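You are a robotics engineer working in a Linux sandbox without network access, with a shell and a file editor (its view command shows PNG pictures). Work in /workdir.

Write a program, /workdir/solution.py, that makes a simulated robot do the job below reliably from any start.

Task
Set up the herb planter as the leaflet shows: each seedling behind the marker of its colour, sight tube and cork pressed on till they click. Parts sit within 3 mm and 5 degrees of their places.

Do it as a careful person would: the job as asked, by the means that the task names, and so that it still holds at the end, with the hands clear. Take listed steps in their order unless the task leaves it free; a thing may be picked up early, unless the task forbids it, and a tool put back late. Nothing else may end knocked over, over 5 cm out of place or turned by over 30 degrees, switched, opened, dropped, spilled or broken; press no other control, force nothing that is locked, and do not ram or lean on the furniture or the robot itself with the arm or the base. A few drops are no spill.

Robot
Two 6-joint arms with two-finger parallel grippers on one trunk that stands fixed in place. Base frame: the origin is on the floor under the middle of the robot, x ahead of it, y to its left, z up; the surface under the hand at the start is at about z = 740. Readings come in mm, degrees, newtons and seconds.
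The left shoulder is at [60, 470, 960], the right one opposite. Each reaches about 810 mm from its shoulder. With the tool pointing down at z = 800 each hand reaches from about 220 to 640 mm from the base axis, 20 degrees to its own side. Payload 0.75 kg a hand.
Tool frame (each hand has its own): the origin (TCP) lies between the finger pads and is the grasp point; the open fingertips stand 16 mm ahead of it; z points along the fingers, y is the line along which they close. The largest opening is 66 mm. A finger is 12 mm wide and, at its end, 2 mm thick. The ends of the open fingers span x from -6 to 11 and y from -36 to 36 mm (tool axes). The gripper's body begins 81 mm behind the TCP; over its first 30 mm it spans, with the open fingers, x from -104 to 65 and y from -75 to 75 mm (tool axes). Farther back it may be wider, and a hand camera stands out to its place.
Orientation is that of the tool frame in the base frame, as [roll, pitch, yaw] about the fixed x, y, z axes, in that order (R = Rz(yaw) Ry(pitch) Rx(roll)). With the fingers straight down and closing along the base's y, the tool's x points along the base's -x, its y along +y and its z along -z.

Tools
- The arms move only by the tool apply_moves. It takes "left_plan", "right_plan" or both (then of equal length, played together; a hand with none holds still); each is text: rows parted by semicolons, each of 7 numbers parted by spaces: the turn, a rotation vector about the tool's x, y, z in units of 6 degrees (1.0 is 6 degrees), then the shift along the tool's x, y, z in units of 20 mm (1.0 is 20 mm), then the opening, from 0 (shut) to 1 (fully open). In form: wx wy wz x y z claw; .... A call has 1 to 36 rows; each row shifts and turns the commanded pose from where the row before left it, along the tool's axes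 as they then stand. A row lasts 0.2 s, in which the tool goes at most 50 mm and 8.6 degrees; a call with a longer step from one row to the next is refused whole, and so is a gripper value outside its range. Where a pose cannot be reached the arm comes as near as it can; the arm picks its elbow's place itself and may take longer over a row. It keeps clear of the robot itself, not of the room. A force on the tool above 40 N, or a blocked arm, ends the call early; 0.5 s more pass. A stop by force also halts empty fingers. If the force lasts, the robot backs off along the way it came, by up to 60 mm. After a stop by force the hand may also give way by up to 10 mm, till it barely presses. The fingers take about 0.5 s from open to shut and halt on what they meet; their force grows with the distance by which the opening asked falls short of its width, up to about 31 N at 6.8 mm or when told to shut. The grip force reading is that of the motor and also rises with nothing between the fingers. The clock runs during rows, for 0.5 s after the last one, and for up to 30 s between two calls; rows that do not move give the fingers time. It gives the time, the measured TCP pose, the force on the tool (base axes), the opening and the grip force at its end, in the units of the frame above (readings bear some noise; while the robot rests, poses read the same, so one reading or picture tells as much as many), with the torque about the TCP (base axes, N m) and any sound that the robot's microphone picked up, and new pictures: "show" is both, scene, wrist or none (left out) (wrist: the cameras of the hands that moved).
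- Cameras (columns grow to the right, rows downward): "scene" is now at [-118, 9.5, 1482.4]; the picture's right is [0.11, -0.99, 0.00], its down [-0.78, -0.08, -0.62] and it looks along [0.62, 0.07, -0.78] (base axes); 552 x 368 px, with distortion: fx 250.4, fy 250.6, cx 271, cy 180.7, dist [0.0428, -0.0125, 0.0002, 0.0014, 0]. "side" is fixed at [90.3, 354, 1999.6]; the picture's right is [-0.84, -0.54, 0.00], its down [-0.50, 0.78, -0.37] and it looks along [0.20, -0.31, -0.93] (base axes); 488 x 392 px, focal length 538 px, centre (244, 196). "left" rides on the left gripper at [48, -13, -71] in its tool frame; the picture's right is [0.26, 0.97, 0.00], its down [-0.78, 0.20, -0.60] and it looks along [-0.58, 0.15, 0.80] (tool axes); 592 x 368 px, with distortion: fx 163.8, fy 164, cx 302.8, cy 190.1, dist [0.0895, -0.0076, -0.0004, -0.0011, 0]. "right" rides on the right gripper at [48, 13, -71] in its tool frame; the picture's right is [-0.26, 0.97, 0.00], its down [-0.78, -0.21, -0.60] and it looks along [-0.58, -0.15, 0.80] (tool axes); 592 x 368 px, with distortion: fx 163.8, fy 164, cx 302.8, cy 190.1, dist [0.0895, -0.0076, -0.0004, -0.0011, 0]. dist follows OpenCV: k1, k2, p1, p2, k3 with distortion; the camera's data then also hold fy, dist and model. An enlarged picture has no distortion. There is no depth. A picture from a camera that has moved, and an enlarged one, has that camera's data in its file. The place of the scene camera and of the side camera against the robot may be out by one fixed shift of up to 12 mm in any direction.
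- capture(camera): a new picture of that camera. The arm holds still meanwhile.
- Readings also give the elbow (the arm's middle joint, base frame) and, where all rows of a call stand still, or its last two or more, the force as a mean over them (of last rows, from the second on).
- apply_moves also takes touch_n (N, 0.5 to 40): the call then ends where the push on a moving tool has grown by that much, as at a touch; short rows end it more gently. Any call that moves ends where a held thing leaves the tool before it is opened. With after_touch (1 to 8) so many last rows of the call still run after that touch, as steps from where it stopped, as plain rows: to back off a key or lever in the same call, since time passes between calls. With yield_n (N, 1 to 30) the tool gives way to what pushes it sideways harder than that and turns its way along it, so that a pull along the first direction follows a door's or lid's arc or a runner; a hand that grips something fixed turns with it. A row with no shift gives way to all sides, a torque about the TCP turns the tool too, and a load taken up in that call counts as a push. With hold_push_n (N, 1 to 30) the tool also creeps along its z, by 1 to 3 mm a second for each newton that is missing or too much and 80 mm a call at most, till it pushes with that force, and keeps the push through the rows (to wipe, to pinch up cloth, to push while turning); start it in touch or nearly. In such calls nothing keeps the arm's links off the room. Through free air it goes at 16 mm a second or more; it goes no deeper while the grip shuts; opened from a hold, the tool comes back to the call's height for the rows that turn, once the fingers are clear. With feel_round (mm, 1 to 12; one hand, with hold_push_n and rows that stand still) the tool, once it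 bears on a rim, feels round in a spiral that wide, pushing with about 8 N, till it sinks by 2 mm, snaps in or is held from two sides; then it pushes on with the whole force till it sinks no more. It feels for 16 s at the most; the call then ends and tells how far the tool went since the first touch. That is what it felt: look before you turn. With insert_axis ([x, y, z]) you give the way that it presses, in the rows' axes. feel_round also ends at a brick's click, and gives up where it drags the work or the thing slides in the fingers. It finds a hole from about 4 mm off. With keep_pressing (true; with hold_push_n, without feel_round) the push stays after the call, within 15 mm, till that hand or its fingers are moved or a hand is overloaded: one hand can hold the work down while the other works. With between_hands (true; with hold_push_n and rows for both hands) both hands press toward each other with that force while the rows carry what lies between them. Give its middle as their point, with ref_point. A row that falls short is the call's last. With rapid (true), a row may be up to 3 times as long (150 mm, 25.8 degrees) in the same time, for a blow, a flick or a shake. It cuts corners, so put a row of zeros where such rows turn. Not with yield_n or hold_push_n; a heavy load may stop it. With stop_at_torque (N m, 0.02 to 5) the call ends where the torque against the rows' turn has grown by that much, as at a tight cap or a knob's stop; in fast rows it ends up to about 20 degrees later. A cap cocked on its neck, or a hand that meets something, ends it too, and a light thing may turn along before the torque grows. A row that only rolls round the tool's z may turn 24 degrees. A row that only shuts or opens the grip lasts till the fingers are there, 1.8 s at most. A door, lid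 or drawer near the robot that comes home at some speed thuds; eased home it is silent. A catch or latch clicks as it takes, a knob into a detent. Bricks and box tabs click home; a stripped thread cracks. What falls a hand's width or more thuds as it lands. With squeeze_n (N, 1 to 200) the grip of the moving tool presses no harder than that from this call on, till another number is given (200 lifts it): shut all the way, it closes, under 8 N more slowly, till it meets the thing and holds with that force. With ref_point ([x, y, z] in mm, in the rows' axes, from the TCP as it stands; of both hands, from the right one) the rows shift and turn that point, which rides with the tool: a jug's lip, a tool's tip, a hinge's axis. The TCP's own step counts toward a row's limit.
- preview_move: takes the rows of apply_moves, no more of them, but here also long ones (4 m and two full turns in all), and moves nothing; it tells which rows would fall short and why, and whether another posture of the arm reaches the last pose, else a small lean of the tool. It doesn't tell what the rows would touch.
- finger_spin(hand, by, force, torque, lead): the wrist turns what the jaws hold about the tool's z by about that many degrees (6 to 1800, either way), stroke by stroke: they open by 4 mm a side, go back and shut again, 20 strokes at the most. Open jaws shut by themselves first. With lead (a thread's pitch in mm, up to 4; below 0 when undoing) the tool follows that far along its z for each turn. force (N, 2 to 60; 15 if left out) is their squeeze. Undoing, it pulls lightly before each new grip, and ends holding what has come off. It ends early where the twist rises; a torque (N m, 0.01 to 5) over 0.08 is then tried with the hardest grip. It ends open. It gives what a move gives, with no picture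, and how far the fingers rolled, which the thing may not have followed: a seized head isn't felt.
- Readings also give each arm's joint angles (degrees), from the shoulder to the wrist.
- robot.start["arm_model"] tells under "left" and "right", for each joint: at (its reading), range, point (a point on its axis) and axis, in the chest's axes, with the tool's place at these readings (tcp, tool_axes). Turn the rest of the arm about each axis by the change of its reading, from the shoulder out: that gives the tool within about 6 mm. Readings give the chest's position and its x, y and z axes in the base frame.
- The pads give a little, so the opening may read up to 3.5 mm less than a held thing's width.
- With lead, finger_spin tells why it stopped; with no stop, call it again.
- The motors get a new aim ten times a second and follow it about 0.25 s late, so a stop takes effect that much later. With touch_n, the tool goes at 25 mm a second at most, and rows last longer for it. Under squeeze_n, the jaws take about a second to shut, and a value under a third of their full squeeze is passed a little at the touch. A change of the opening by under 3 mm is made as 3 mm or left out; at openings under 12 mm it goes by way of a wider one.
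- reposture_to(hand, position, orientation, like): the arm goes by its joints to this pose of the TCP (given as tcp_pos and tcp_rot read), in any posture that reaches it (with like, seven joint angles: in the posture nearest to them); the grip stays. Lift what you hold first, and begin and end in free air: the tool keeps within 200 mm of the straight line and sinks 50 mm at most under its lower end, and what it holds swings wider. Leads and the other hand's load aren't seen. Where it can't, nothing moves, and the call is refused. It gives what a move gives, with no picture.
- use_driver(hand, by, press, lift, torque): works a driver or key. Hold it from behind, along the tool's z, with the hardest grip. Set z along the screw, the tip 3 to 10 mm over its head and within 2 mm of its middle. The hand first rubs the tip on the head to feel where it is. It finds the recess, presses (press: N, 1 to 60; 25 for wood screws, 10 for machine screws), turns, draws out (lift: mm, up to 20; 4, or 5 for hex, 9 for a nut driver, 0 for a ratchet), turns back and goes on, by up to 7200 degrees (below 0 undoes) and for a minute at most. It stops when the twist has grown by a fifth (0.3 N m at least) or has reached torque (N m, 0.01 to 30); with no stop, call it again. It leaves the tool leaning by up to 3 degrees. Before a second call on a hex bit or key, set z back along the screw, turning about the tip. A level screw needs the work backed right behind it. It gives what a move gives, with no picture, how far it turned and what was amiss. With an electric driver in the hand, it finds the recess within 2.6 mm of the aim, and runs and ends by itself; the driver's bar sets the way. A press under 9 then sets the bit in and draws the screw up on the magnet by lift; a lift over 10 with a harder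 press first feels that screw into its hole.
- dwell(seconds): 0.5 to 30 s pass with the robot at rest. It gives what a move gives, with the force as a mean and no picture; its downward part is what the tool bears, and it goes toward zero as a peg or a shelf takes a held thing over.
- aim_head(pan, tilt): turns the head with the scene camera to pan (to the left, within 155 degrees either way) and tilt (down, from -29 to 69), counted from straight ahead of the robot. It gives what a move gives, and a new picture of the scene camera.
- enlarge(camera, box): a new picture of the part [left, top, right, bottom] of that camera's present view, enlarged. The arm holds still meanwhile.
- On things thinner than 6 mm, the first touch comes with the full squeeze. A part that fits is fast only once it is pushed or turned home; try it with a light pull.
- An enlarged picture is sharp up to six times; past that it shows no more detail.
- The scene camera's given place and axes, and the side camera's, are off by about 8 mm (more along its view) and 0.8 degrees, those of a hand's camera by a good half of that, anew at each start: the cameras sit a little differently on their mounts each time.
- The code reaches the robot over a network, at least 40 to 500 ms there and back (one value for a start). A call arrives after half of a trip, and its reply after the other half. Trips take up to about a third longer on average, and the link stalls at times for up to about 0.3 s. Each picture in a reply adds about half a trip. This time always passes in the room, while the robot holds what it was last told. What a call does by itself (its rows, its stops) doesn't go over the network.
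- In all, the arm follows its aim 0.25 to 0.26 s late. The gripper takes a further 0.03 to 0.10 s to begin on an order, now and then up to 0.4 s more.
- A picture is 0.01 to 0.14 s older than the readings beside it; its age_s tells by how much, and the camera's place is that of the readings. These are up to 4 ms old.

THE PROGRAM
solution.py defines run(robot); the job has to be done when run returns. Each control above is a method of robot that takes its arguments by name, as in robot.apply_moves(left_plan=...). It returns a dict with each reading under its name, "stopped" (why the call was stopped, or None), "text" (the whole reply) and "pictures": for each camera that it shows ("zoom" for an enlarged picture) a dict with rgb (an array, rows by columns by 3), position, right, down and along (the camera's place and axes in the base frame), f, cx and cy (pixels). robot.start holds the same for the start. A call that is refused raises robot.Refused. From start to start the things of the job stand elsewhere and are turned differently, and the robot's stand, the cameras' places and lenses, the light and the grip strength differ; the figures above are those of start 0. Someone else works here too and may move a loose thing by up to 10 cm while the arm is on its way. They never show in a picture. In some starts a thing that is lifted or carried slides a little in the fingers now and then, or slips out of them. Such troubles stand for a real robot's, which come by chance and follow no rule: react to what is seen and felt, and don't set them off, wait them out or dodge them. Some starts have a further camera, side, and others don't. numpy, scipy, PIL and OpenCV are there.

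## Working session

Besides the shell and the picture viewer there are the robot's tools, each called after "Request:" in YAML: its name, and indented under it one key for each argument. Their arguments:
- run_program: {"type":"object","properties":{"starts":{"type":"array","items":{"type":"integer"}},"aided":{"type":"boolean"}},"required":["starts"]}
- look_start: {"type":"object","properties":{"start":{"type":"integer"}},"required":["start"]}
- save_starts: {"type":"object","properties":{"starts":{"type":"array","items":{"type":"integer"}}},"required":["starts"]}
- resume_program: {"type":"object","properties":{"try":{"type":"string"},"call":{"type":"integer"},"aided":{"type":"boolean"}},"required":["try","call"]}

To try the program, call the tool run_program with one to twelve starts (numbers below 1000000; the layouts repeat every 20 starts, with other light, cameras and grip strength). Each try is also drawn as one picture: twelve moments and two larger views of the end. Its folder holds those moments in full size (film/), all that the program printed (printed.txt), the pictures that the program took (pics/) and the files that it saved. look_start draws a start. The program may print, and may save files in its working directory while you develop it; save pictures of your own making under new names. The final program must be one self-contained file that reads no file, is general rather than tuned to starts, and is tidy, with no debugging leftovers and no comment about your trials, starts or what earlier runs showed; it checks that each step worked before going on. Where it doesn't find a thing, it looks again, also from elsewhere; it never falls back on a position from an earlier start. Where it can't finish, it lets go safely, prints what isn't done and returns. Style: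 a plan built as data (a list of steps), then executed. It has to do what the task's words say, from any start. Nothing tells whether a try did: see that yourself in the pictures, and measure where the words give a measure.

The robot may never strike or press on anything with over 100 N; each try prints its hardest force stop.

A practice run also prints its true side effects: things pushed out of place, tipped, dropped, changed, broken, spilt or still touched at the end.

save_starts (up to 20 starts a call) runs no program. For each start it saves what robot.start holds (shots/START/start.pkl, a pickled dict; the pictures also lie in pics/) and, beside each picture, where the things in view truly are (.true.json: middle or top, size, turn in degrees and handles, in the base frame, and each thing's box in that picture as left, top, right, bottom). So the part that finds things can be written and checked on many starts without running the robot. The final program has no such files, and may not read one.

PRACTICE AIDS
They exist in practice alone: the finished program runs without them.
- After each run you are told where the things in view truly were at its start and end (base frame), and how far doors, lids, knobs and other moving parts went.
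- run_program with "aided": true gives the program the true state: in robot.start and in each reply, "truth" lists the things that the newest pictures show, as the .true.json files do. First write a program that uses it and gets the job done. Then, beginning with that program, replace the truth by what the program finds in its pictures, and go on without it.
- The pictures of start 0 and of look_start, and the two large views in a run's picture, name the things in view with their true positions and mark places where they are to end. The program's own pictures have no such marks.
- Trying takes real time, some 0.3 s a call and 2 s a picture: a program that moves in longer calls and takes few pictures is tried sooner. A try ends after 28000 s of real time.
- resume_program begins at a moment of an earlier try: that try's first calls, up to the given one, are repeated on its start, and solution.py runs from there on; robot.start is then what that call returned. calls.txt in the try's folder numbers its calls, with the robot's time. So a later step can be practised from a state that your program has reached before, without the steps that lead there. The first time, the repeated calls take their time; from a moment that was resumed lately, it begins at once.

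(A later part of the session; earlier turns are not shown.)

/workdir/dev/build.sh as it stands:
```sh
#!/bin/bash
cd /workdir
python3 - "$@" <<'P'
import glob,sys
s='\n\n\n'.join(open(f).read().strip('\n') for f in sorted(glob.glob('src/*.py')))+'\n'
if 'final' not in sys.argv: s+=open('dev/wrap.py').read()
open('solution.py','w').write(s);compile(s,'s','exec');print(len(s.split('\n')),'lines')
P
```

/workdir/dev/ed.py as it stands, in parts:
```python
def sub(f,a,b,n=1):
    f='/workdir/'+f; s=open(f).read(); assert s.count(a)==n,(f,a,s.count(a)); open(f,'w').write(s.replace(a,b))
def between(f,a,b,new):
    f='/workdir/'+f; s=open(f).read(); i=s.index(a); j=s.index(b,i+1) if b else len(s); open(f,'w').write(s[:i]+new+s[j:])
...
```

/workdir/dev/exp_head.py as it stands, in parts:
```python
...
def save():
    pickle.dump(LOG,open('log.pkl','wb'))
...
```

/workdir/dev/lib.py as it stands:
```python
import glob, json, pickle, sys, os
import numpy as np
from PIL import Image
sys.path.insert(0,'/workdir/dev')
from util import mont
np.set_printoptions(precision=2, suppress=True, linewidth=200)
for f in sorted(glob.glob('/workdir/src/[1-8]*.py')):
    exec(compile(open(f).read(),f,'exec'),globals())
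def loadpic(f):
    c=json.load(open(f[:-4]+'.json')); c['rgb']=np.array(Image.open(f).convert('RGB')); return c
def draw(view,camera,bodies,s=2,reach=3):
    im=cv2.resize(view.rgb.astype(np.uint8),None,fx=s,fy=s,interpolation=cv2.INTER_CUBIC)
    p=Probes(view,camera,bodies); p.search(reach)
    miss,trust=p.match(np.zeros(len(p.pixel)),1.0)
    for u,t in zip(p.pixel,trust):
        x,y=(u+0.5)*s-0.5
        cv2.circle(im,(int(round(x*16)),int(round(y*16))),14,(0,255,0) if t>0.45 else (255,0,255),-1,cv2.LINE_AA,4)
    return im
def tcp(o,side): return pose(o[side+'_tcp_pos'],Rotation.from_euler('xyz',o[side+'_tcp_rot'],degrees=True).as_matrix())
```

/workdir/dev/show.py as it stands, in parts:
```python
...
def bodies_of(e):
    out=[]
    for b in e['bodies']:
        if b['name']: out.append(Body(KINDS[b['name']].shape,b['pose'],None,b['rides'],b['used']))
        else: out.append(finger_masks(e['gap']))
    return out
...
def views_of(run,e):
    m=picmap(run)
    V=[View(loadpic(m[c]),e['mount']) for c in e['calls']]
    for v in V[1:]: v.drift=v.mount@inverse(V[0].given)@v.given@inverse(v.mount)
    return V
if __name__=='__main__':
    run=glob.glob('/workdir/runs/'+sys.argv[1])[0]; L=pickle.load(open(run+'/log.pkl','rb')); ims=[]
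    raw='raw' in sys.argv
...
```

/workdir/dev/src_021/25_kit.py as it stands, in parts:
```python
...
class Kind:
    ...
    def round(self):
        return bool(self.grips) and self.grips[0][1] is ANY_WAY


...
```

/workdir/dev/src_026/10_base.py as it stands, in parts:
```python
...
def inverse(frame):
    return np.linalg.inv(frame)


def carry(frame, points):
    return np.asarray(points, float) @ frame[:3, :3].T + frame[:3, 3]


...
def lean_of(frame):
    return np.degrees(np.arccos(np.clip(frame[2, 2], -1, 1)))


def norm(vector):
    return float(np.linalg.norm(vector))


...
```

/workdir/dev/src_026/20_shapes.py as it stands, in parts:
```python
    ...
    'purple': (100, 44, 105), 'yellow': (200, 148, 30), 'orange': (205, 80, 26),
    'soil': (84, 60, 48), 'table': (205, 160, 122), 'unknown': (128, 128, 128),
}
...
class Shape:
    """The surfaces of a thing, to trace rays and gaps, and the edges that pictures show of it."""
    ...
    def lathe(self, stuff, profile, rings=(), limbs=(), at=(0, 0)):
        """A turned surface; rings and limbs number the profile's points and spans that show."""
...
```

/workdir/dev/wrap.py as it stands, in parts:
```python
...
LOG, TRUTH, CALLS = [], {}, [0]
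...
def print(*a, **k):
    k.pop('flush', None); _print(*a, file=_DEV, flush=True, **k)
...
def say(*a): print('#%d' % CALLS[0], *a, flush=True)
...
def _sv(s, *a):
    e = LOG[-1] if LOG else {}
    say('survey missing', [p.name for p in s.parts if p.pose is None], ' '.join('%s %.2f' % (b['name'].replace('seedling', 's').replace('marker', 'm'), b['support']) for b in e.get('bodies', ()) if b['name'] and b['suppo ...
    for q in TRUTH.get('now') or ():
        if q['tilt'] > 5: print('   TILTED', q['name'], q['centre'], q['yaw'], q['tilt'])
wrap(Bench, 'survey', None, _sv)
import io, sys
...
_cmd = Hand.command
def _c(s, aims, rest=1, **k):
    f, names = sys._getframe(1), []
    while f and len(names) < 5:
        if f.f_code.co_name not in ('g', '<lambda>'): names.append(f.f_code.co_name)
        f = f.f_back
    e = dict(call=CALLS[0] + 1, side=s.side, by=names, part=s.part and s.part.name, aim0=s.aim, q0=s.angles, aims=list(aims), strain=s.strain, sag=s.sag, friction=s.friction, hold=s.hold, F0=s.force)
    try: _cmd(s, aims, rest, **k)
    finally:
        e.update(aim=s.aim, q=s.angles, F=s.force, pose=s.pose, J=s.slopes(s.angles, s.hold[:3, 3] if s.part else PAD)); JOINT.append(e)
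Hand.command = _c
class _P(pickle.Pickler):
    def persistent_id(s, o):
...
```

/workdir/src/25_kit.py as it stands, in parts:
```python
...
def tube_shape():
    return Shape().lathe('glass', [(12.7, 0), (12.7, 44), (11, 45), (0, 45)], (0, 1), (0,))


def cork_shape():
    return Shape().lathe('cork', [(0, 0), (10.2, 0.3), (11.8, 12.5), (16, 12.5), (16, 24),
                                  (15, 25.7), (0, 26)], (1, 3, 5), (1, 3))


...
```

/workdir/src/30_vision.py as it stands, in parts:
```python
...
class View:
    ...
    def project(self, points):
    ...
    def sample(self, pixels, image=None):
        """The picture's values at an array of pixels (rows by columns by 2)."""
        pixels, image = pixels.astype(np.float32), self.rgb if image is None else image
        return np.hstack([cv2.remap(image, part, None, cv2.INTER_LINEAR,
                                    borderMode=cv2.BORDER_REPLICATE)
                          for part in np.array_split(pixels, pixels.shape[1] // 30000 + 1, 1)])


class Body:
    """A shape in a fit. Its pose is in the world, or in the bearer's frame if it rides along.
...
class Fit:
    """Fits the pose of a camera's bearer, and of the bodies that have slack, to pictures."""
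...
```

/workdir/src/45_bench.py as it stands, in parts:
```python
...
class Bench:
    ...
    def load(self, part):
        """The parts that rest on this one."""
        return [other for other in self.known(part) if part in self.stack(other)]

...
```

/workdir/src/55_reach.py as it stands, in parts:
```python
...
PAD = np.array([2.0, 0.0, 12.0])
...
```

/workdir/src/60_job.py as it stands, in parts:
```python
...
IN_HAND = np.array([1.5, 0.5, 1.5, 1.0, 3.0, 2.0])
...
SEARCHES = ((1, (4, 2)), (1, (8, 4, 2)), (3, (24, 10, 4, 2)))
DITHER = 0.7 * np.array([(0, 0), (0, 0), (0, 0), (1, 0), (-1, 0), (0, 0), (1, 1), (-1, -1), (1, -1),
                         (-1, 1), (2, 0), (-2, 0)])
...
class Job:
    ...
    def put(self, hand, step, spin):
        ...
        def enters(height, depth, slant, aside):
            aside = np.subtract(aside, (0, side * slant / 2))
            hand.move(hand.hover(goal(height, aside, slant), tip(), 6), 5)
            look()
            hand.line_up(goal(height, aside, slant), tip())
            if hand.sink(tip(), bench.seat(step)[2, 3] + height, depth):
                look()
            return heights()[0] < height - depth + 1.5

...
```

View /workdir/dev/o1.png

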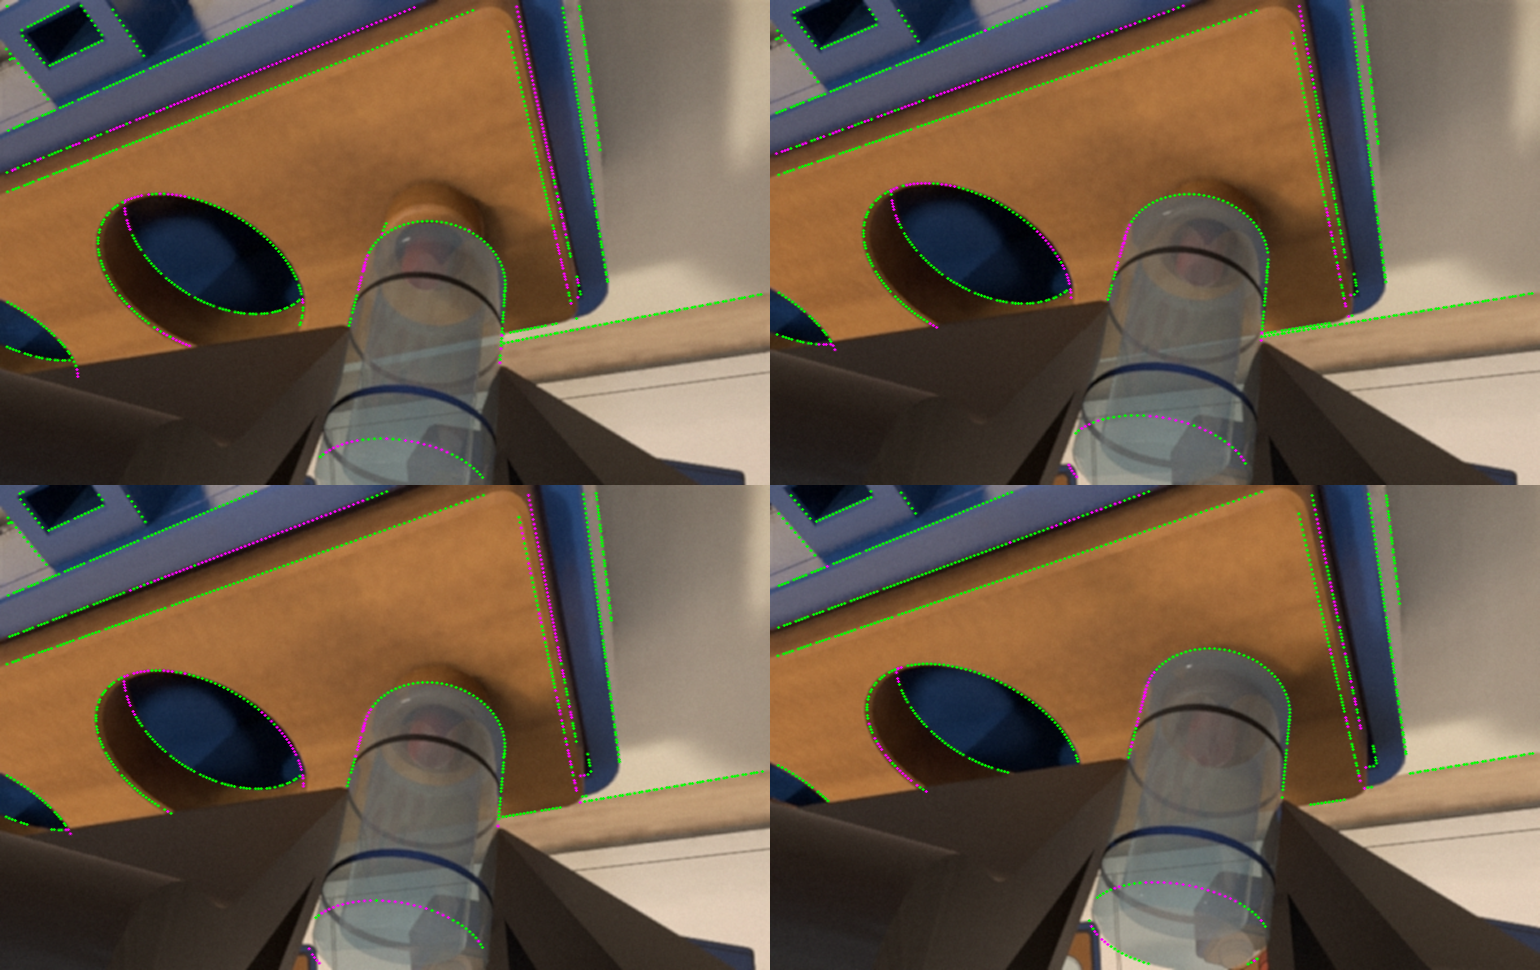

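View /workdir/dev/o.png

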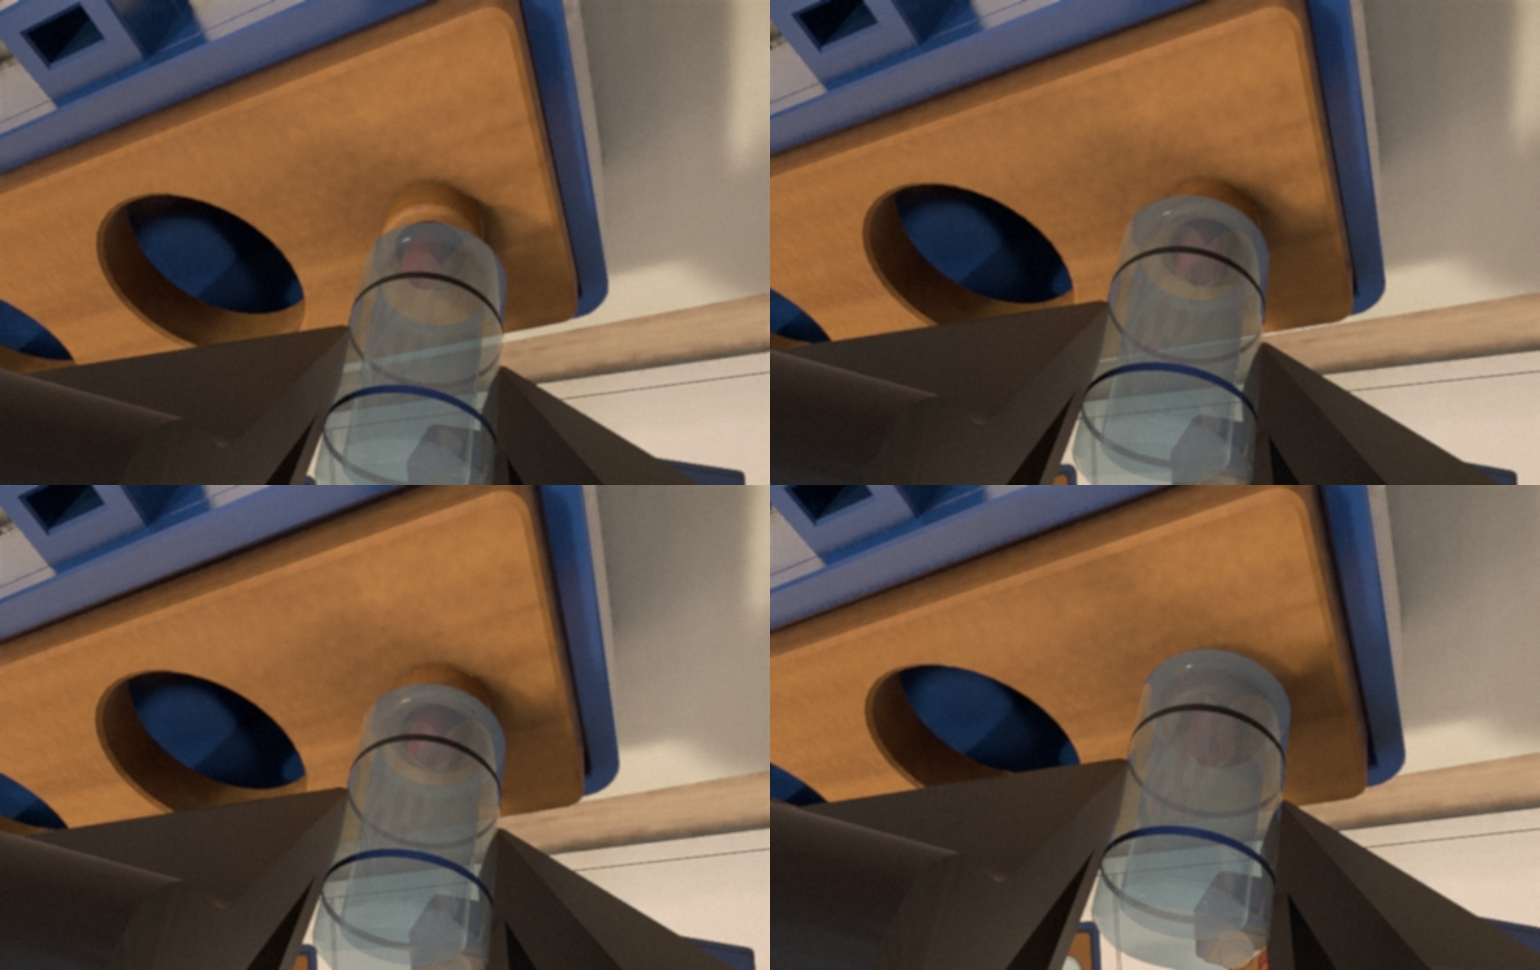

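```bash
cd /workdir/dev && cat > t50.py <<'E'
"""bias of the in-hand fit right after the grip: height of the held part over its rest height"""
from show import *
import collections
res=collections.defaultdict(list)
for run in sorted(glob.glob('/workdir/runs/02[78]*')):
    L=pickle.load(open(run+'/log.pkl','rb')); prev=None
    for e in L:
        held=[b for b in e['bodies'] if b['rides'] and b['used']]
        if held and prev is not None and not [b for b in prev['bodies'] if b['rides'] and b['used']] and e['tag']:
            h=held[0]; name=h['name']
            P=e['out'][0]@h['pose']
            rest=min((b for b in prev['bodies'] if b['name']==name),key=lambda b:norm(b['pose'][:3,3]-P[:3,3]))['pose']
            V=views_of(run,e); out=[]
            B=bodies_of(e); hb=[b for b in B if b.rides and b.used][0]
            i=B.index(hb)
            pose_=h['pose']; bearer=e['out'][0]
            for k in range(4):
                B[i]=Body(hb.shape,pose_,IN_HAND,True,pivot=carry(inverse(pose_),PAD))
                f=Fit(bearer,(1,1,1,.3,.3,.3),B).run(V,(2,2)); pose_=B[i].pose; bearer=f.bearer
            Q=bearer@pose_
            res[name.split()[-1]].append((P[2,3]-rest[2,3],Q[2,3]-rest[2,3],lean_of(P),lean_of(Q)))
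            if name in('tube','cork'): print(run[-12:],e['calls'],name,np.array(res[name][-1]))
        prev=e
for k,v in res.items(): v=np.array(v); print(k,len(v),v.mean(0),v.std(0))
E
time python3 t50.py
```

```text
027_start106 [142, 143] tube [1.68 1.67 2.91 3.12]Traceback (most recent call last):
  File "/workdir/dev/t50.py", line 12, in <module>
    rest=min((b for b in prev['bodies'] if b['name']==name),key=lambda b:norm(b['pose'][:3,3]-P[:3,3]))['pose']
         ~~~^^^^^^^^^^^^^^^^^^^^^^^^^^^^^^^^^^^^^^^^^^^^^^^^^^^^^^^^^^^^^^^^^^^^^^^^^^^^^^^^^^^^^^^^^^^
ValueError: min() iterable argument is empty

real	0m10.035s
user	0m9.693s
sys	0m0.194s
```

```bash
cd /workdir/dev && sed -i "s/            rest=min(/            if not [b for b in prev['bodies'] if b['name']==name]: prev=e; continue\n            rest=min(/" t50.py && time python3 t50.py
```

```text
027_start106 [142, 143] tube [1.68 1.67 2.91 3.12]
027_start106 [288, 289] cork [-0.35 -0.57  1.63  2.13]
027_start106 [315, 316] cork [0.08 0.23 2.23 2.54]
027_start110 [265, 266] tube [1.3  1.31 0.93 0.95]
027_start110 [310, 311] cork [1.79 1.82 0.76 1.27]
027_start114 [312, 313] tube [0.29 0.29 3.22 4.08]
027_start114 [358, 359] cork [0.58 0.67 3.75 3.9 ]
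028_start123 [130, 131] tube [1.26 1.38 1.51 1.64]
028_start123 [177, 178] cork [-0.55 -0.64  3.    3.12]
028_start123 [205, 206] cork [-0.    0.19  1.03  3.11]
028_start126 [278, 279] tube [1.07 1.34 1.89 2.04]
028_start126 [325, 326] cork [-0.03 -0.06  2.61  2.61]
028_start126 [356, 357] cork [0.39 0.93 1.13 2.61]
028_start128 [169, 170] tube [0.03 0.02 2.3  2.46]
028_start128 [408, 409] cork [-0.23 -0.32  3.01  3.18]
028_start128 [438, 439] cork [-0.3  -0.26  3.73  3.9 ]
028_start130 [129, 130] tube [0.64 0.71 0.97 1.08]
028_start130 [184, 185] cork [0.36 0.69 0.98 2.77]
028_start131 [282, 283] tube [1.01 1.17 1.79 1.98]
028_start131 [340, 341] cork [-0.43 -0.48  2.95  3.02]
028_start131 [366, 367] cork [0.23 0.17 2.78 3.22]
028_start134 [152, 153] tube [0.39 0.46 2.37 2.53]
028_start134 [211, 212] cork [1.25 2.27 3.06 1.94]
float 10 [-0.33 -0.31  1.24  1.57] [0.28 0.35 0.72 0.62]
deck 24 [0.61 0.62 0.4  0.4 ] [0.55 0.54 0.14 0.15]
tube 9 [0.85 0.93 1.99 2.21] [0.51 0.54 0.75 0.93]
cork 14 [0.2  0.33 2.33 2.81] [0.63 0.84 1.   0.69]
pot 27 [0.34 0.36 0.45 0.47] [0.52 0.52 0.22 0.22]
seedling 29 [0.94 0.97 0.58 0.55] [0.57 0.66 0.28 0.28]
marker 30 [0.07 0.11 1.89 2.73] [0.39 0.45 1.18 1.78]
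real	6m18.826s
user	6m22.829s
sys	0m0.979s
```

```bash
cd /workdir/dev && cat > t51.py <<'E'
from show import *
ims=[]
for r,c in (('028_start128',170),('028_start123',131),('028_start128',165),('028_start123',178)):
    run='/workdir/runs/'+r; L=pickle.load(open(run+'/log.pkl','rb'))
    e=[e for e in L if c in e['calls']][-1]; v=views_of(run,e)[e['calls'].index(c)]
    ims.append(draw(v,e['out'][0],bodies_of(e),1.3))
Image.fromarray(np.vstack([np.hstack(ims[:2]),np.hstack(ims[2:])])).save('o.png')
E
python3 t51.py; cat ba.py | head -70
```

```text
"""bundle adjustment of curve offsets"""
from show import *
from multiprocessing import Pool
from collections import defaultdict
def family(n): return n.split()[-1]
def one(a):
    run,e=a
    V=views_of(run,e); B=bodies_of(e)
    for b,q in zip(B,e['bodies']):
        if q['name']:
            b.slack=np.array((2,2,2,2,2,2.) if q['rides'] else (1.5,1.5,0,0,0,1) if q['pose'][2,3]<753 else (1.5,1.5,1,.3,.3,1))
            if not q['rides']:
                z=q['pose'][2,3]; z=752 if z<754.5 else z
                b.pose=upright((*q['pose'][:2,3],z),yaw_of(q['pose']))
            pass
            b.pivot=pose(q['pivot']); b.start=b.pose@b.pivot
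    f=Fit(e['out'][0],(3,3,3,1,1,1),B).run(V,(3,2)); X=f.bearer
    if f.support<0.75: return None
    loose=[b for b in B if b.slack is not None]; n=6+6*len(loose)
    cols={}; A=[];Bm=[];r=[];W=[]
    for v in V:
        sc=min(v.focal[0]/V[0].focal[0],3); p=Probes(v,X,B); p.search(np.ceil(2.5*sc))
        rows,moved=p.slopes(X,B,loose); miss,trust=p.match(moved,1.0*np.sqrt(sc))
        for i in np.flatnonzero((trust>0.4)&(p.gain>0.9)):
            b=B[p.body[i]]; name=e['bodies'][p.body[i]]['name']
            if b.support<0.6: continue
            k=6+6*loose.index(b); pull=rows[i,k:k+3]@b.pose[:3,:3]
            c=p.edge[i]%1000; nc=len(b.shape.curves)
            if c<nc:
                P=b.shape.curves[c][0]; ring=len(P)>=24 and norm(P[0]-P[-1])<2 and np.ptp(P[:,0])>3; ctr=P.mean(0)
                rad=unit((p.local[i]-ctr)*(1,1,0))@pull if ring else 0
                if ring and norm(ctr[:2])<0.01 and family(name)!='deck': pull=pull*(0,0,1)
            else:
                z=p.local[i,2]; c=-1-[j for j,l in enumerate(b.shape.limbs) if l[3]-.01<=z<=l[5]+.01][0]; l=b.shape.limbs[-1-c]; f=(z-l[3])/(l[5]-l[3])
                rad=unit(p.local[i]*(1,1,0))@pull; pull=np.array([rad*(1-f),rad*f,0]); rad=0
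            key=(family(name),int(c)); j=cols.setdefault(key,len(cols))
            A.append(rows[i]);Bm.append((j,*pull,rad));r.append(miss[i]);W.append((j,trust[i],p.gain[i],sc))
    if not A: return None
    A=np.array(A);r=np.array(r);W=np.array(W);j=W[:,0].astype(int);cnt=np.bincount(j,W[:,1])
    w=W[:,1]/(0.2*W[:,3]+cnt[j]/2.5*((0.08*W[:,2])**2+(0.15*W[:,3])**2))
    C=np.zeros((len(r),4*len(cols)))
    for i,q in enumerate(Bm): C[i,4*int(q[0]):4*int(q[0])+4]=q[1:]
    pr=1/np.maximum(np.concatenate([(5,5,5,2,2,2)]+[b.slack for b in loose]),1e-3)**2
    H=np.linalg.inv(A.T@(A*w[:,None])+np.diag(pr)); AC=A.T@(C*w[:,None])
    return list(cols),C.T@(C*w[:,None])-AC.T@H@AC, C.T@(w*r)-AC.T@H@(A.T@(w*r))
if __name__=='__main__':
    jobs=[]; fams=sys.argv[1].split(',')
    for r in sys.argv[2:]:
        for run in glob.glob('/workdir/runs/'+r):
            for e in pickle.load(open(run+'/log.pkl','rb')):
                if 0: continue
                if e['tag'] and not e['tag'].startswith('cal') and not(e['tag']=='left' and run.endswith('018_start1') and e['calls'][0]>75) and any(b['name'] and family(b['name']) in fams and b['seen']>100 for b in e['bodies']): jobs.append((run,e))
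    jobs=jobs[::len(jobs)//130+1]
    R=[x for x in Pool(2).map(one,jobs) if x]; print(len(jobs),len(R))
    keys=sorted({k for x in R for k in x[0]}); ix={k:i for i,k in enumerate(keys)}
    H=np.eye(4*len(keys))/0.6**2; g=np.zeros(4*len(keys))
    for ks,h,b in R:
        I=np.concatenate([4*ix[k]+np.arange(4) for k in ks]); H[np.ix_(I,I)]+=h; g[I]+=b
    S=np.linalg.inv(H); x=(S@g).reshape(-1,4); sd=np.sqrt(np.diag(S)).reshape(-1,4)
    shapes={family(n):k.shape for n,k in KINDS.items()}
    for k,o,s in zip(keys,x,sd):
        if k[0] not in fams or s.min()>0.3: continue
        sh=shapes[k[0]]
        if k[1]<0: l=sh.limbs[-1-k[1]]; print(k[0],'limb',l[2:],'-> r0 %.2f r1 %.2f'%(l[2]+o[0],l[4]+o[1])); continue
        P=sh.curves[k[1]][0]; c=P.mean(0); ring=len(P)>=24 and norm(P[0]-P[-1])<2 and np.ptp(P[:,0])>3
        c4=np.r_[c,norm(P[0]-c) if ring else 0]
        print(k[0],' '.join('%s %.1f%s'%(n,c4[i],'%+.2f'%o[i] if s[i]<0.4 else '') for i,n in enumerate('xyzr') if (ring or i<3 and (np.ptp(P[:,i])<0.1 or abs(c[i])>1))and not(ring and i<2 and s[i]>0.55)))
```

View /workdir/dev/o.png

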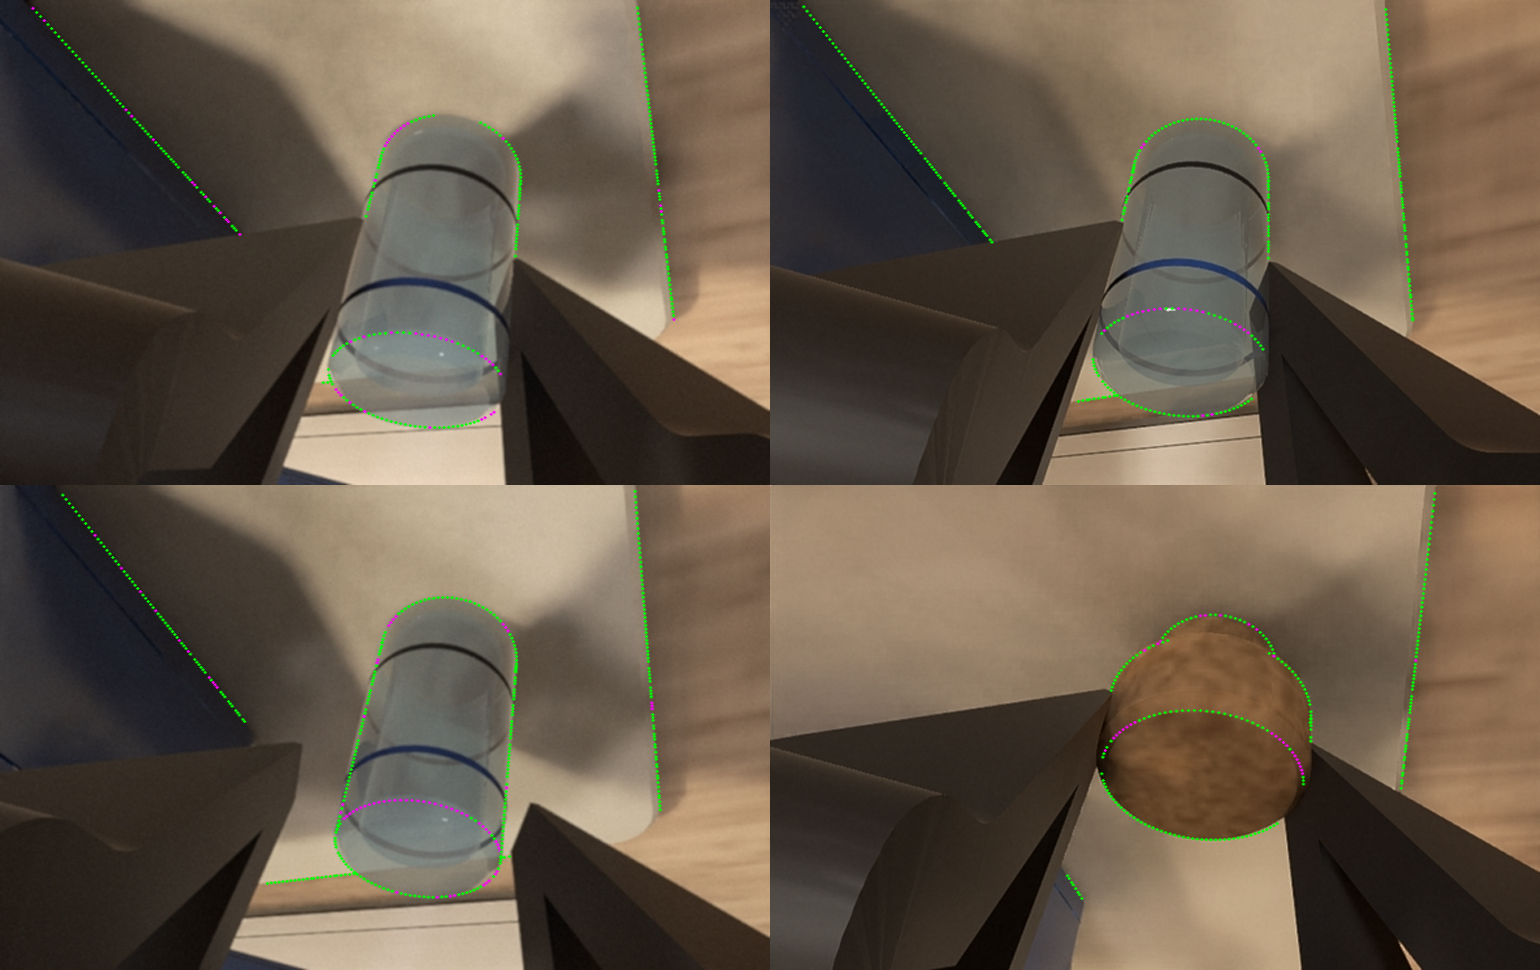

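```bash
cd /workdir/dev && cat > t52.py <<'E'
from show import *
zs=np.arange(2,43,0.25); prof=[]; cols=[]
for run in sorted(glob.glob('/workdir/runs/028*')):
    L=pickle.load(open(run+'/log.pkl','rb'))
    for e in [e for e in L if any(b['name']=='tube' and b['seen']>170 for b in e['bodies']) and len(e['calls'])>1 and e['tag']][:3]:
        b=[b for b in e['bodies'] if b['name']=='tube'][0]; v=views_of(run,e)[1]
        F=b['pose'] if b['rides'] else inverse(e['out'][0]@v.drift)@b['pose']
        eye=carry(inverse(F),v.mount[:3,3]); a=np.arctan2(eye[1],eye[0])+np.linspace(-.6,.6,15)
        P=np.array([[(12.7*np.cos(t),12.7*np.sin(t),z) for t in a] for z in zs])
        g=v.sample(v.project(carry(F,P))).mean(1); l=np.log(g[:,0]+12); l-=cv2.blur(l[:,None],(1,17))[:,0]
        i=l[:80].argmin(); j=80+l[80:].argmin(); print(run[-8:],b['rides'],zs[i],zs[j],g[i].round(),g[j].round(),g[i+10].round(), (l[:80]<l[i]/2).sum()*.25,(l[80:]<l[j]/2).sum()*.25)
E
python3 t52.py
```

```text
start123 False 12.5 34.5 [29. 25. 20.] [37. 56. 98.] [99. 97. 88.] 1.0 1.25
start123 True 12.75 35.5 [30. 26. 21.] [35. 54. 94.] [99. 97. 88.] 1.0 1.25
start123 True 12.75 35.75 [38. 31. 26.] [ 37.  59. 104.] [109.  96.  80.] 1.25 1.0
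start126 False 12.5 34.75 [44. 40. 28.] [38. 49. 66.] [112. 107.  95.] 0.75 1.0
start126 False 12.25 34.75 [36. 37. 29.] [40. 52. 69.] [121. 122. 112.] 1.0 1.0
start126 False 12.75 35.0 [31. 32. 25.] [37. 49. 67.] [112. 114. 104.] 1.0 0.75
start128 False 12.5 34.5 [82. 81. 74.] [80. 86. 94.] [109. 107. 100.] 1.5 1.5
start128 False 12.5 34.5 [85. 84. 77.] [80. 85. 92.] [113. 112. 104.] 1.5 1.5
start128 False 12.5 34.5 [77. 76. 70.] [70. 74. 77.] [109. 108. 100.] 1.5 1.25
start130 False 12.25 34.75 [23. 17. 11.] [19. 24. 41.] [83. 76. 65.] 1.25 1.25
start130 True 12.5 34.75 [20. 14.  9.] [17. 20. 31.] [79. 72. 61.] 1.25 1.25
start130 True 12.5 35.75 [24. 16. 10.] [16. 22. 37.] [86. 64. 50.] 1.25 1.25
start131 False 12.75 35.0 [72. 70. 64.] [67. 72. 79.] [107. 106.  97.] 1.25 1.25
start131 False 12.75 34.75 [65. 64. 58.] [58. 62. 68.] [97. 96. 89.] 1.25 1.25
start131 False 12.5 34.75 [69. 69. 62.] [62. 66. 69.] [103. 103.  95.] 1.5 1.25
start134 False 12.5 34.75 [19. 19. 13.] [20. 30. 50.] [96. 98. 89.] 0.75 0.75
start134 False 12.0 34.25 [17. 14. 10.] [16. 28. 55.] [85. 84. 78.] 1.25 1.25
start134 True 13.5 35.25 [17. 14. 11.] [13. 26. 56.] [90. 90. 83.] 1.25 1.25
```

```bash
cd /workdir/dev && cat ed.py && python3 - <<'E'
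from ed import *
sub('/workdir/src/20_shapes.py',"'soil': (84, 60, 48), ","'soil': (84, 60, 48), 'ink': (40, 38, 34),\n    ")
sub(K,"""    return Shape().lathe('glass', [(12.7, 0), (12.7, 44), (11, 45), (0, 45)], (0, 1), (0,))
""","""    shape = Shape().lathe('glass', [(12.7, 0), (12.7, 44), (11, 45), (0, 45)], (0, 1), (0,))
    for stuff, height in (('ink', 12), ('blue', 34.2)):
        shape.lathe(stuff, [(12.75, height), (12.75, height + 1.1)], (0, 1))
    return shape
""")
E
sed -i "s/            V=views_of(run,e); out=\[\]/            if name not in sys.argv: prev=e; continue\n            V=views_of(run,e); out=[]/" t50.py; python3 t50.py tube; time python3 ba.py tube,cork '028*'
```

```text
def sub(f,a,b,n=1):
    f='/workdir/'+f; s=open(f).read(); assert s.count(a)==n,(f,a,s.count(a)); open(f,'w').write(s.replace(a,b))
def between(f,a,b,new):
    f='/workdir/'+f; s=open(f).read(); i=s.index(a); j=s.index(b,i+1) if b else len(s); open(f,'w').write(s[:i]+new+s[j:])
K,V,B,H,R,J,W='src/25_kit.py','src/30_vision.py','src/45_bench.py','src/50_hand.py','src/55_reach.py','src/60_job.py','dev/wrap.py'
027_start106 [142, 143] tube [1.68 1.67 2.91 3.12]
027_start110 [265, 266] tube [1.3  1.31 0.93 0.95]
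027_start114 [312, 313] tube [0.29 0.29 3.22 4.08]
028_start123 [130, 131] tube [1.26 1.38 1.51 1.64]
028_start126 [278, 279] tube [1.07 1.34 1.89 2.04]
028_start128 [169, 170] tube [0.03 0.02 2.3  2.46]
028_start130 [129, 130] tube [0.64 0.71 0.97 1.08]
028_start131 [282, 283] tube [1.01 1.17 1.79 1.98]
028_start134 [152, 153] tube [0.39 0.46 2.37 2.53]
tube 9 [0.85 0.93 1.99 2.21] [0.51 0.54 0.75 0.93]
106 106
cork limb (16, 12.5, 16, 24) -> r0 16.02 r1 16.10
cork limb (10.2, 0.3, 11.8, 12.5) -> r0 10.52 r1 11.67
cork z 0.3+0.10 r 10.2+0.28
cork z 12.5-0.48 r 16.0+0.00
cork z 25.7-0.29 r 15.0-0.10
tube limb (12.7, 0, 12.7, 44) -> r0 12.72 r1 12.74
tube z 0.0+0.45 r 12.7+0.06
tube z 44.0-0.22 r 12.7+0.01Traceback (most recent call last):
  File "<stdin>", line 2, in <module>
  File "/workdir/dev/ed.py", line 2, in sub
    f='/workdir/'+f; s=open(f).read(); assert s.count(a)==n,(f,a,s.count(a)); open(f,'w').write(s.replace(a,b))
                       ~~~~^^^
FileNotFoundError: [Errno 2] No such file or directory: '/workdir//workdir/src/20_shapes.py'

real	2m11.364s
user	4m16.087s
sys	0m2.162s
```

```bash
cd /workdir/dev && echo "S='src/20_shapes.py'" >> ed.py && python3 - <<'E'
from ed import *
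sub(S,"'soil': (84, 60, 48), ","'soil': (84, 60, 48), 'ink': (40, 38, 34),\n    ")
sub(K,"""    return Shape().lathe('glass', [(12.7, 0), (12.7, 44), (11, 45), (0, 45)], (0, 1), (0,))
""","""    shape = Shape().lathe('glass', [(12.75, 0.3), (12.75, 44), (11, 45), (0, 45)], (0, 1), (0,))
    for stuff, height in (('ink', 12), ('blue', 34.2)):
        shape.lathe(stuff, [(12.8, height), (12.8, height + 1.1)], (0, 1))
    return shape
""")
sub(K,"""[(0, 0), (10.2, 0.3), (11.8, 12.5), (16, 12.5), (16, 24),
                                  (15, 25.7), (0, 26)]""","""[(0, 0), (10.5, 0.3), (11.7, 12.1), (16, 12.1), (16, 24),
                                  (15, 25.5), (0, 26)]""")
E
python3 t50.py tube cork | tail -26 | cut -c1-80 & python3 ba.py tube,cork '028*'; wait
```

```text
027_start106 [142, 143] tube [1.68 1.27 2.91 0.55]
027_start106 [288, 289] cork [-0.35 -0.59  1.63  1.65]
027_start106 [315, 316] cork [0.08 0.29 2.23 2.27]
027_start110 [265, 266] tube [1.3  1.06 0.93 0.23]
027_start110 [310, 311] cork [1.79 1.99 0.76 0.51]
027_start114 [312, 313] tube [ 0.29 -0.02  3.22  0.8 ]
027_start114 [358, 359] cork [0.58 0.77 3.75 3.74]
028_start123 [130, 131] tube [1.26 1.15 1.51 0.99]
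028_start123 [177, 178] cork [-0.55 -0.67  3.    2.88]
028_start123 [205, 206] cork [-0.    0.18  1.03  2.64]
028_start126 [278, 279] tube [1.07 1.01 1.89 0.09]
028_start126 [325, 326] cork [-0.03 -0.03  2.61  2.46]
028_start126 [356, 357] cork [0.39 1.04 1.13 2.3 ]
028_start128 [169, 170] tube [ 0.03 -0.1   2.3   0.89]
028_start128 [408, 409] cork [-0.23 -0.24  3.01  2.96]
028_start128 [438, 439] cork [-0.3  -0.14  3.73  4.22]
028_start130 [129, 130] tube [0.64 0.37 0.97 1.02]
028_start130 [184, 185] cork [0.36 0.86 0.98 2.67]
028_start131 [282, 283] tube [1.01 0.92 1.79 0.75]
028_start131 [340, 341] cork [-0.43 -0.31  2.95  2.77]
028_start131 [366, 367] cork [0.23 0.21 2.78 2.64]
028_start134 [152, 153] tube [0.39 0.22 2.37 0.04]
028_start134 [211, 212] cork [1.25 2.34 3.06 1.78]
tube 9 [0.85 0.65 1.99 0.59] [0.51 0.5  0.75 0.36]
cork 14 [0.2  0.41 2.33 2.54] [0.63 0.87 1.   0.86]
106 106
cork limb (16, 12.1, 16, 24) -> r0 16.04 r1 16.12
cork limb (10.5, 0.3, 11.7, 12.1) -> r0 10.72 r1 11.71
cork z 0.3+0.07 r 10.5+0.19
cork z 12.1-0.38 r 16.0+0.02
cork z 25.5-0.25 r 15.0-0.12
tube limb (12.75, 0.3, 12.75, 44) -> r0 12.78 r1 12.79
tube z 0.3+0.16 r 12.8+0.06
tube z 44.0-0.29 r 12.8+0.07
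tube z 12.0+0.11 r 12.8+0.10
tube z 13.1+0.18 r 12.8+0.14
tube z 34.2-0.18 r 12.8+0.12
tube z 35.3+0.08 r 12.8+0.13
```

```bash
cd /workdir/dev && ./lg 028_start131 66 90 | cut -c1-220; ./lg 028_start123 284 300 | cut -c1-220;  ./lg 028_start126 598 620 | cut -c1-220
```

```text
#66 line_up 3 [0 0 0 0.3 -0.1 0] up 4.8
#68 sink 2 [0 0.4 -0.7 0.2 0 0.1] F [-1 1.3 1.4]
#69 shut 53.8
#71 fit1 left d=[-0.5 -0.2 0.4 -0.2 0 -0.2] 0.94 | deck [0.6 0.8 -0.8 -0.5 -0.3 -0.3] 843/0.92
#73 PUT stop (np.float64(-45.0), np.float64(-20.0), np.float64(0.0)) gap 53.8 h-0 t20
#76 fit1 left d=[-0.1 0.4 -0.1 -0.1 -0.1 -0.1] 0.82 | board [0 0 0 0 0 0] 143/0.95 | ?pot 72/0.00 | deck [0 0 0.1 0 0.2 0] 1195/0.86
#76 off [-5.5 4.9 5.9 1.2 0.8 -0.5] gap 53.8 F [-3 4.5 0.9]
Trouble: the pot seems to have been moved
#81 survey missing ['deck'] 
 TILTED bamboo deck [298.0, 281.0, 1008.0] -89.0 19
#81 PUT stop (np.float64(-45.0), np.float64(-20.0), np.float64(0.0)) gap 53.8 h-0 t20
#84 fit1 left d=[-0.3 -0.1 0.3 -0.2 0.2 -0.1] 0.88 | board [0 0 0 0 0 0] 154/0.94 | ?pot 34/0.00 | deck [0.3 -0.1 0 -0.4 -1.9 0] 1210/0.87
#84 off [-3.6 4.5 9.3 1.3 -1.1 -0.5] gap 53.8 F [-1.9 2.3 1]
#87 fit1 left d=[-0.2 0.3 -0.5 0.2 -0.3 -0.2] 0.91 | board [0 0 0 0 0 0] 159/0.95 | deck [-0.1 0 0.2 0 0.3 0] 1169/0.90
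#87 off [3.3 -1.5 0.7 0.1 -0.3 -0.1] gap 53.8 F [-4.8 5.4 5.5]
#284 fit1 right d=[0.7 -1.3 0.5 0 0.2 0.1] 0.93 | pot [-0.1 0 0.1 -0.3 0.1 0.7] 521/0.94
#284 off [0.3 0.1 0.1 0.5 0.3 -0.4] gap 51.1 F [1.2 1.6 2.6]
#289 fit1 right d=[-0.2 1.1 -0.4 -0.1 0 0.1] 0.94 | pot [-0.2 0.4 -0.6 -0.1 0.3 0] 596/0.92
#289 off [0.2 0.3 -0.6 -0.1 0.3 -0.3] gap 64.3 F [1.2 1.3 -3.4]
#289 FETCH pot [315.6 63.2 752] lean 0 right h65 t20 t 399.8
#291 fit3 right d=[0.5 -2.4 2.1 0.1 0 -0.1] 0.75 | pot [1.9 -1.5 0 0 0 0] 183/0.00
Trouble: the right camera does not show the pot where it was
#296 survey missing [] float 0.00
#296 FETCH pot [414.4 63.1 752] lean 0 right h55 t25 t 415.1
#298 fit1 right d=[-0.2 -1.5 0.9 0.1 0 -0.1] 0.93 | pot [0.2 -0.3 0 0 0 0] 196/0.94
#598 fit1 left d=[0.9 0.4 0 0 0.1 -0.3] 0.92 | chives seedling [0.1 0 0 0 0.1 -0.1] 191/0.98
#598 off [-1.2 0.2 27.1 -0.1 0.2 0.3] gap 32.2 F [-3.1 3.2 0.9]
#601 fit1 left d=[0.2 -0.5 0.1 0 0.1 0] 0.93 | chives seedling [0.3 0 -0.1 0.1 1 -0.2] 126/0.95
#601 off [-0.3 -0.8 0.3 -0.6 0.6 -0.1] gap 32.2 F [-4.3 2.5 3.8]
#606 fit1 left d=[0.6 0.8 0.1 0 -0.2 -0.2] 0.90 | chives seedling [1.1 0.8 0.6 0.2 0.3 0] 169/0.93
#606 off [0.2 -0.2 0.6 -0.1 0.4 -0.1] gap 45.1 F [0.9 -1.4 -2.8]
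#606 FETCH basil marker [610 -165.3 752] lean 0 right h-2 t40 t 1061.6
#609 fit2 right d=[-2 -1.7 -0.1 -0.4 0 -0.1] 0.78 | basil marker [1.3 0.2 0 0 0 2] 100/0.89 | ?parsley marker 63/0.08
Trouble: the parsley marker seems to have been moved
#614 survey missing [] float 0.00
#614 FETCH basil marker [609.2 -165.3 752] lean 0 right h-0 t40 t 1084.0
#616 fit2 right d=[-1 0 0 0.1 0 -0.1] 0.86 | basil marker [0.9 0.1 0 0 0 0.4] 100/0.85
#620 fit1 right d=[-0.5 0.2 0.1 -0.2 -0.4 -0.1] 0.91 | basil marker [-0.2 -0.1 0 0 0 0.5] 359/0.94
```

```bash
cd /workdir/dev && python3 - <<'E'
from ed import *
sub(K,"[(12.75, 0.3), (12.75, 44), (11, 45), (0, 45)]","[(12.85, 0.4), (12.85, 43.8), (11, 45), (0, 45)]")
sub(K,"""(('ink', 12), ('blue', 34.2)):
        shape.lathe(stuff, [(12.8, height), (12.8, height + 1.1)], (0, 1))""","""(('ink', 12.1), ('blue', 34.1)):
        shape.lathe(stuff, [(12.95, height), (12.95, height + 1.2)], (0, 1))""")
sub(K,"(10.5, 0.3), (11.7, 12.1), (16, 12.1)","(10.7, 0.3), (11.7, 11.8), (16, 11.8)")
between(J,"DITHER =","TRIES,","""DITHER = np.array([(0, 0), (0, 0), (1, 0), (-1, 0), (0, 1), (0, -1), (2, 0), (-2, 0), (1, 1), (-1, -1),
                   (1, -1), (-1, 1), (2, 1), (-2, -1), (2, -1), (-2, 1)]) * (0.9, 0.7)
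""")
sub(J,"""            aside = np.subtract(aside, (0, side * slant / 2))
""","""            aside = (spin @ inverse(hand.hold))[:2, :2] @ aside - (0, side * slant / 2)
""")
sub(W,"""    for q in TRUTH.get('now') or ():
        if q['tilt'] > 5: print('   TILTED', q['name'], q['centre'], q['yaw'], q['tilt'])
""","""    for q in TRUTH.get('now') or ():
        if q['tilt'] > 5 and q['centre'][2] < 950: print('   TILTED', q['name'], q['centre'], q['yaw'], q['tilt'])
""")
sub(W,"""    try: _cmd(s, aims, rest, **k)
""","""    try: _cmd(s, aims, rest, **k)
    except Trouble:
        if s.part and not s.holds: say('SLIP', s.part.name, 'at', (s.pose @ s.hold)[:3, 3], 'from', s.origin[:3, 3], names[1:4], 'F', s.force)
        raise
""")
E
./build.sh
```

```text
2015 lines
```

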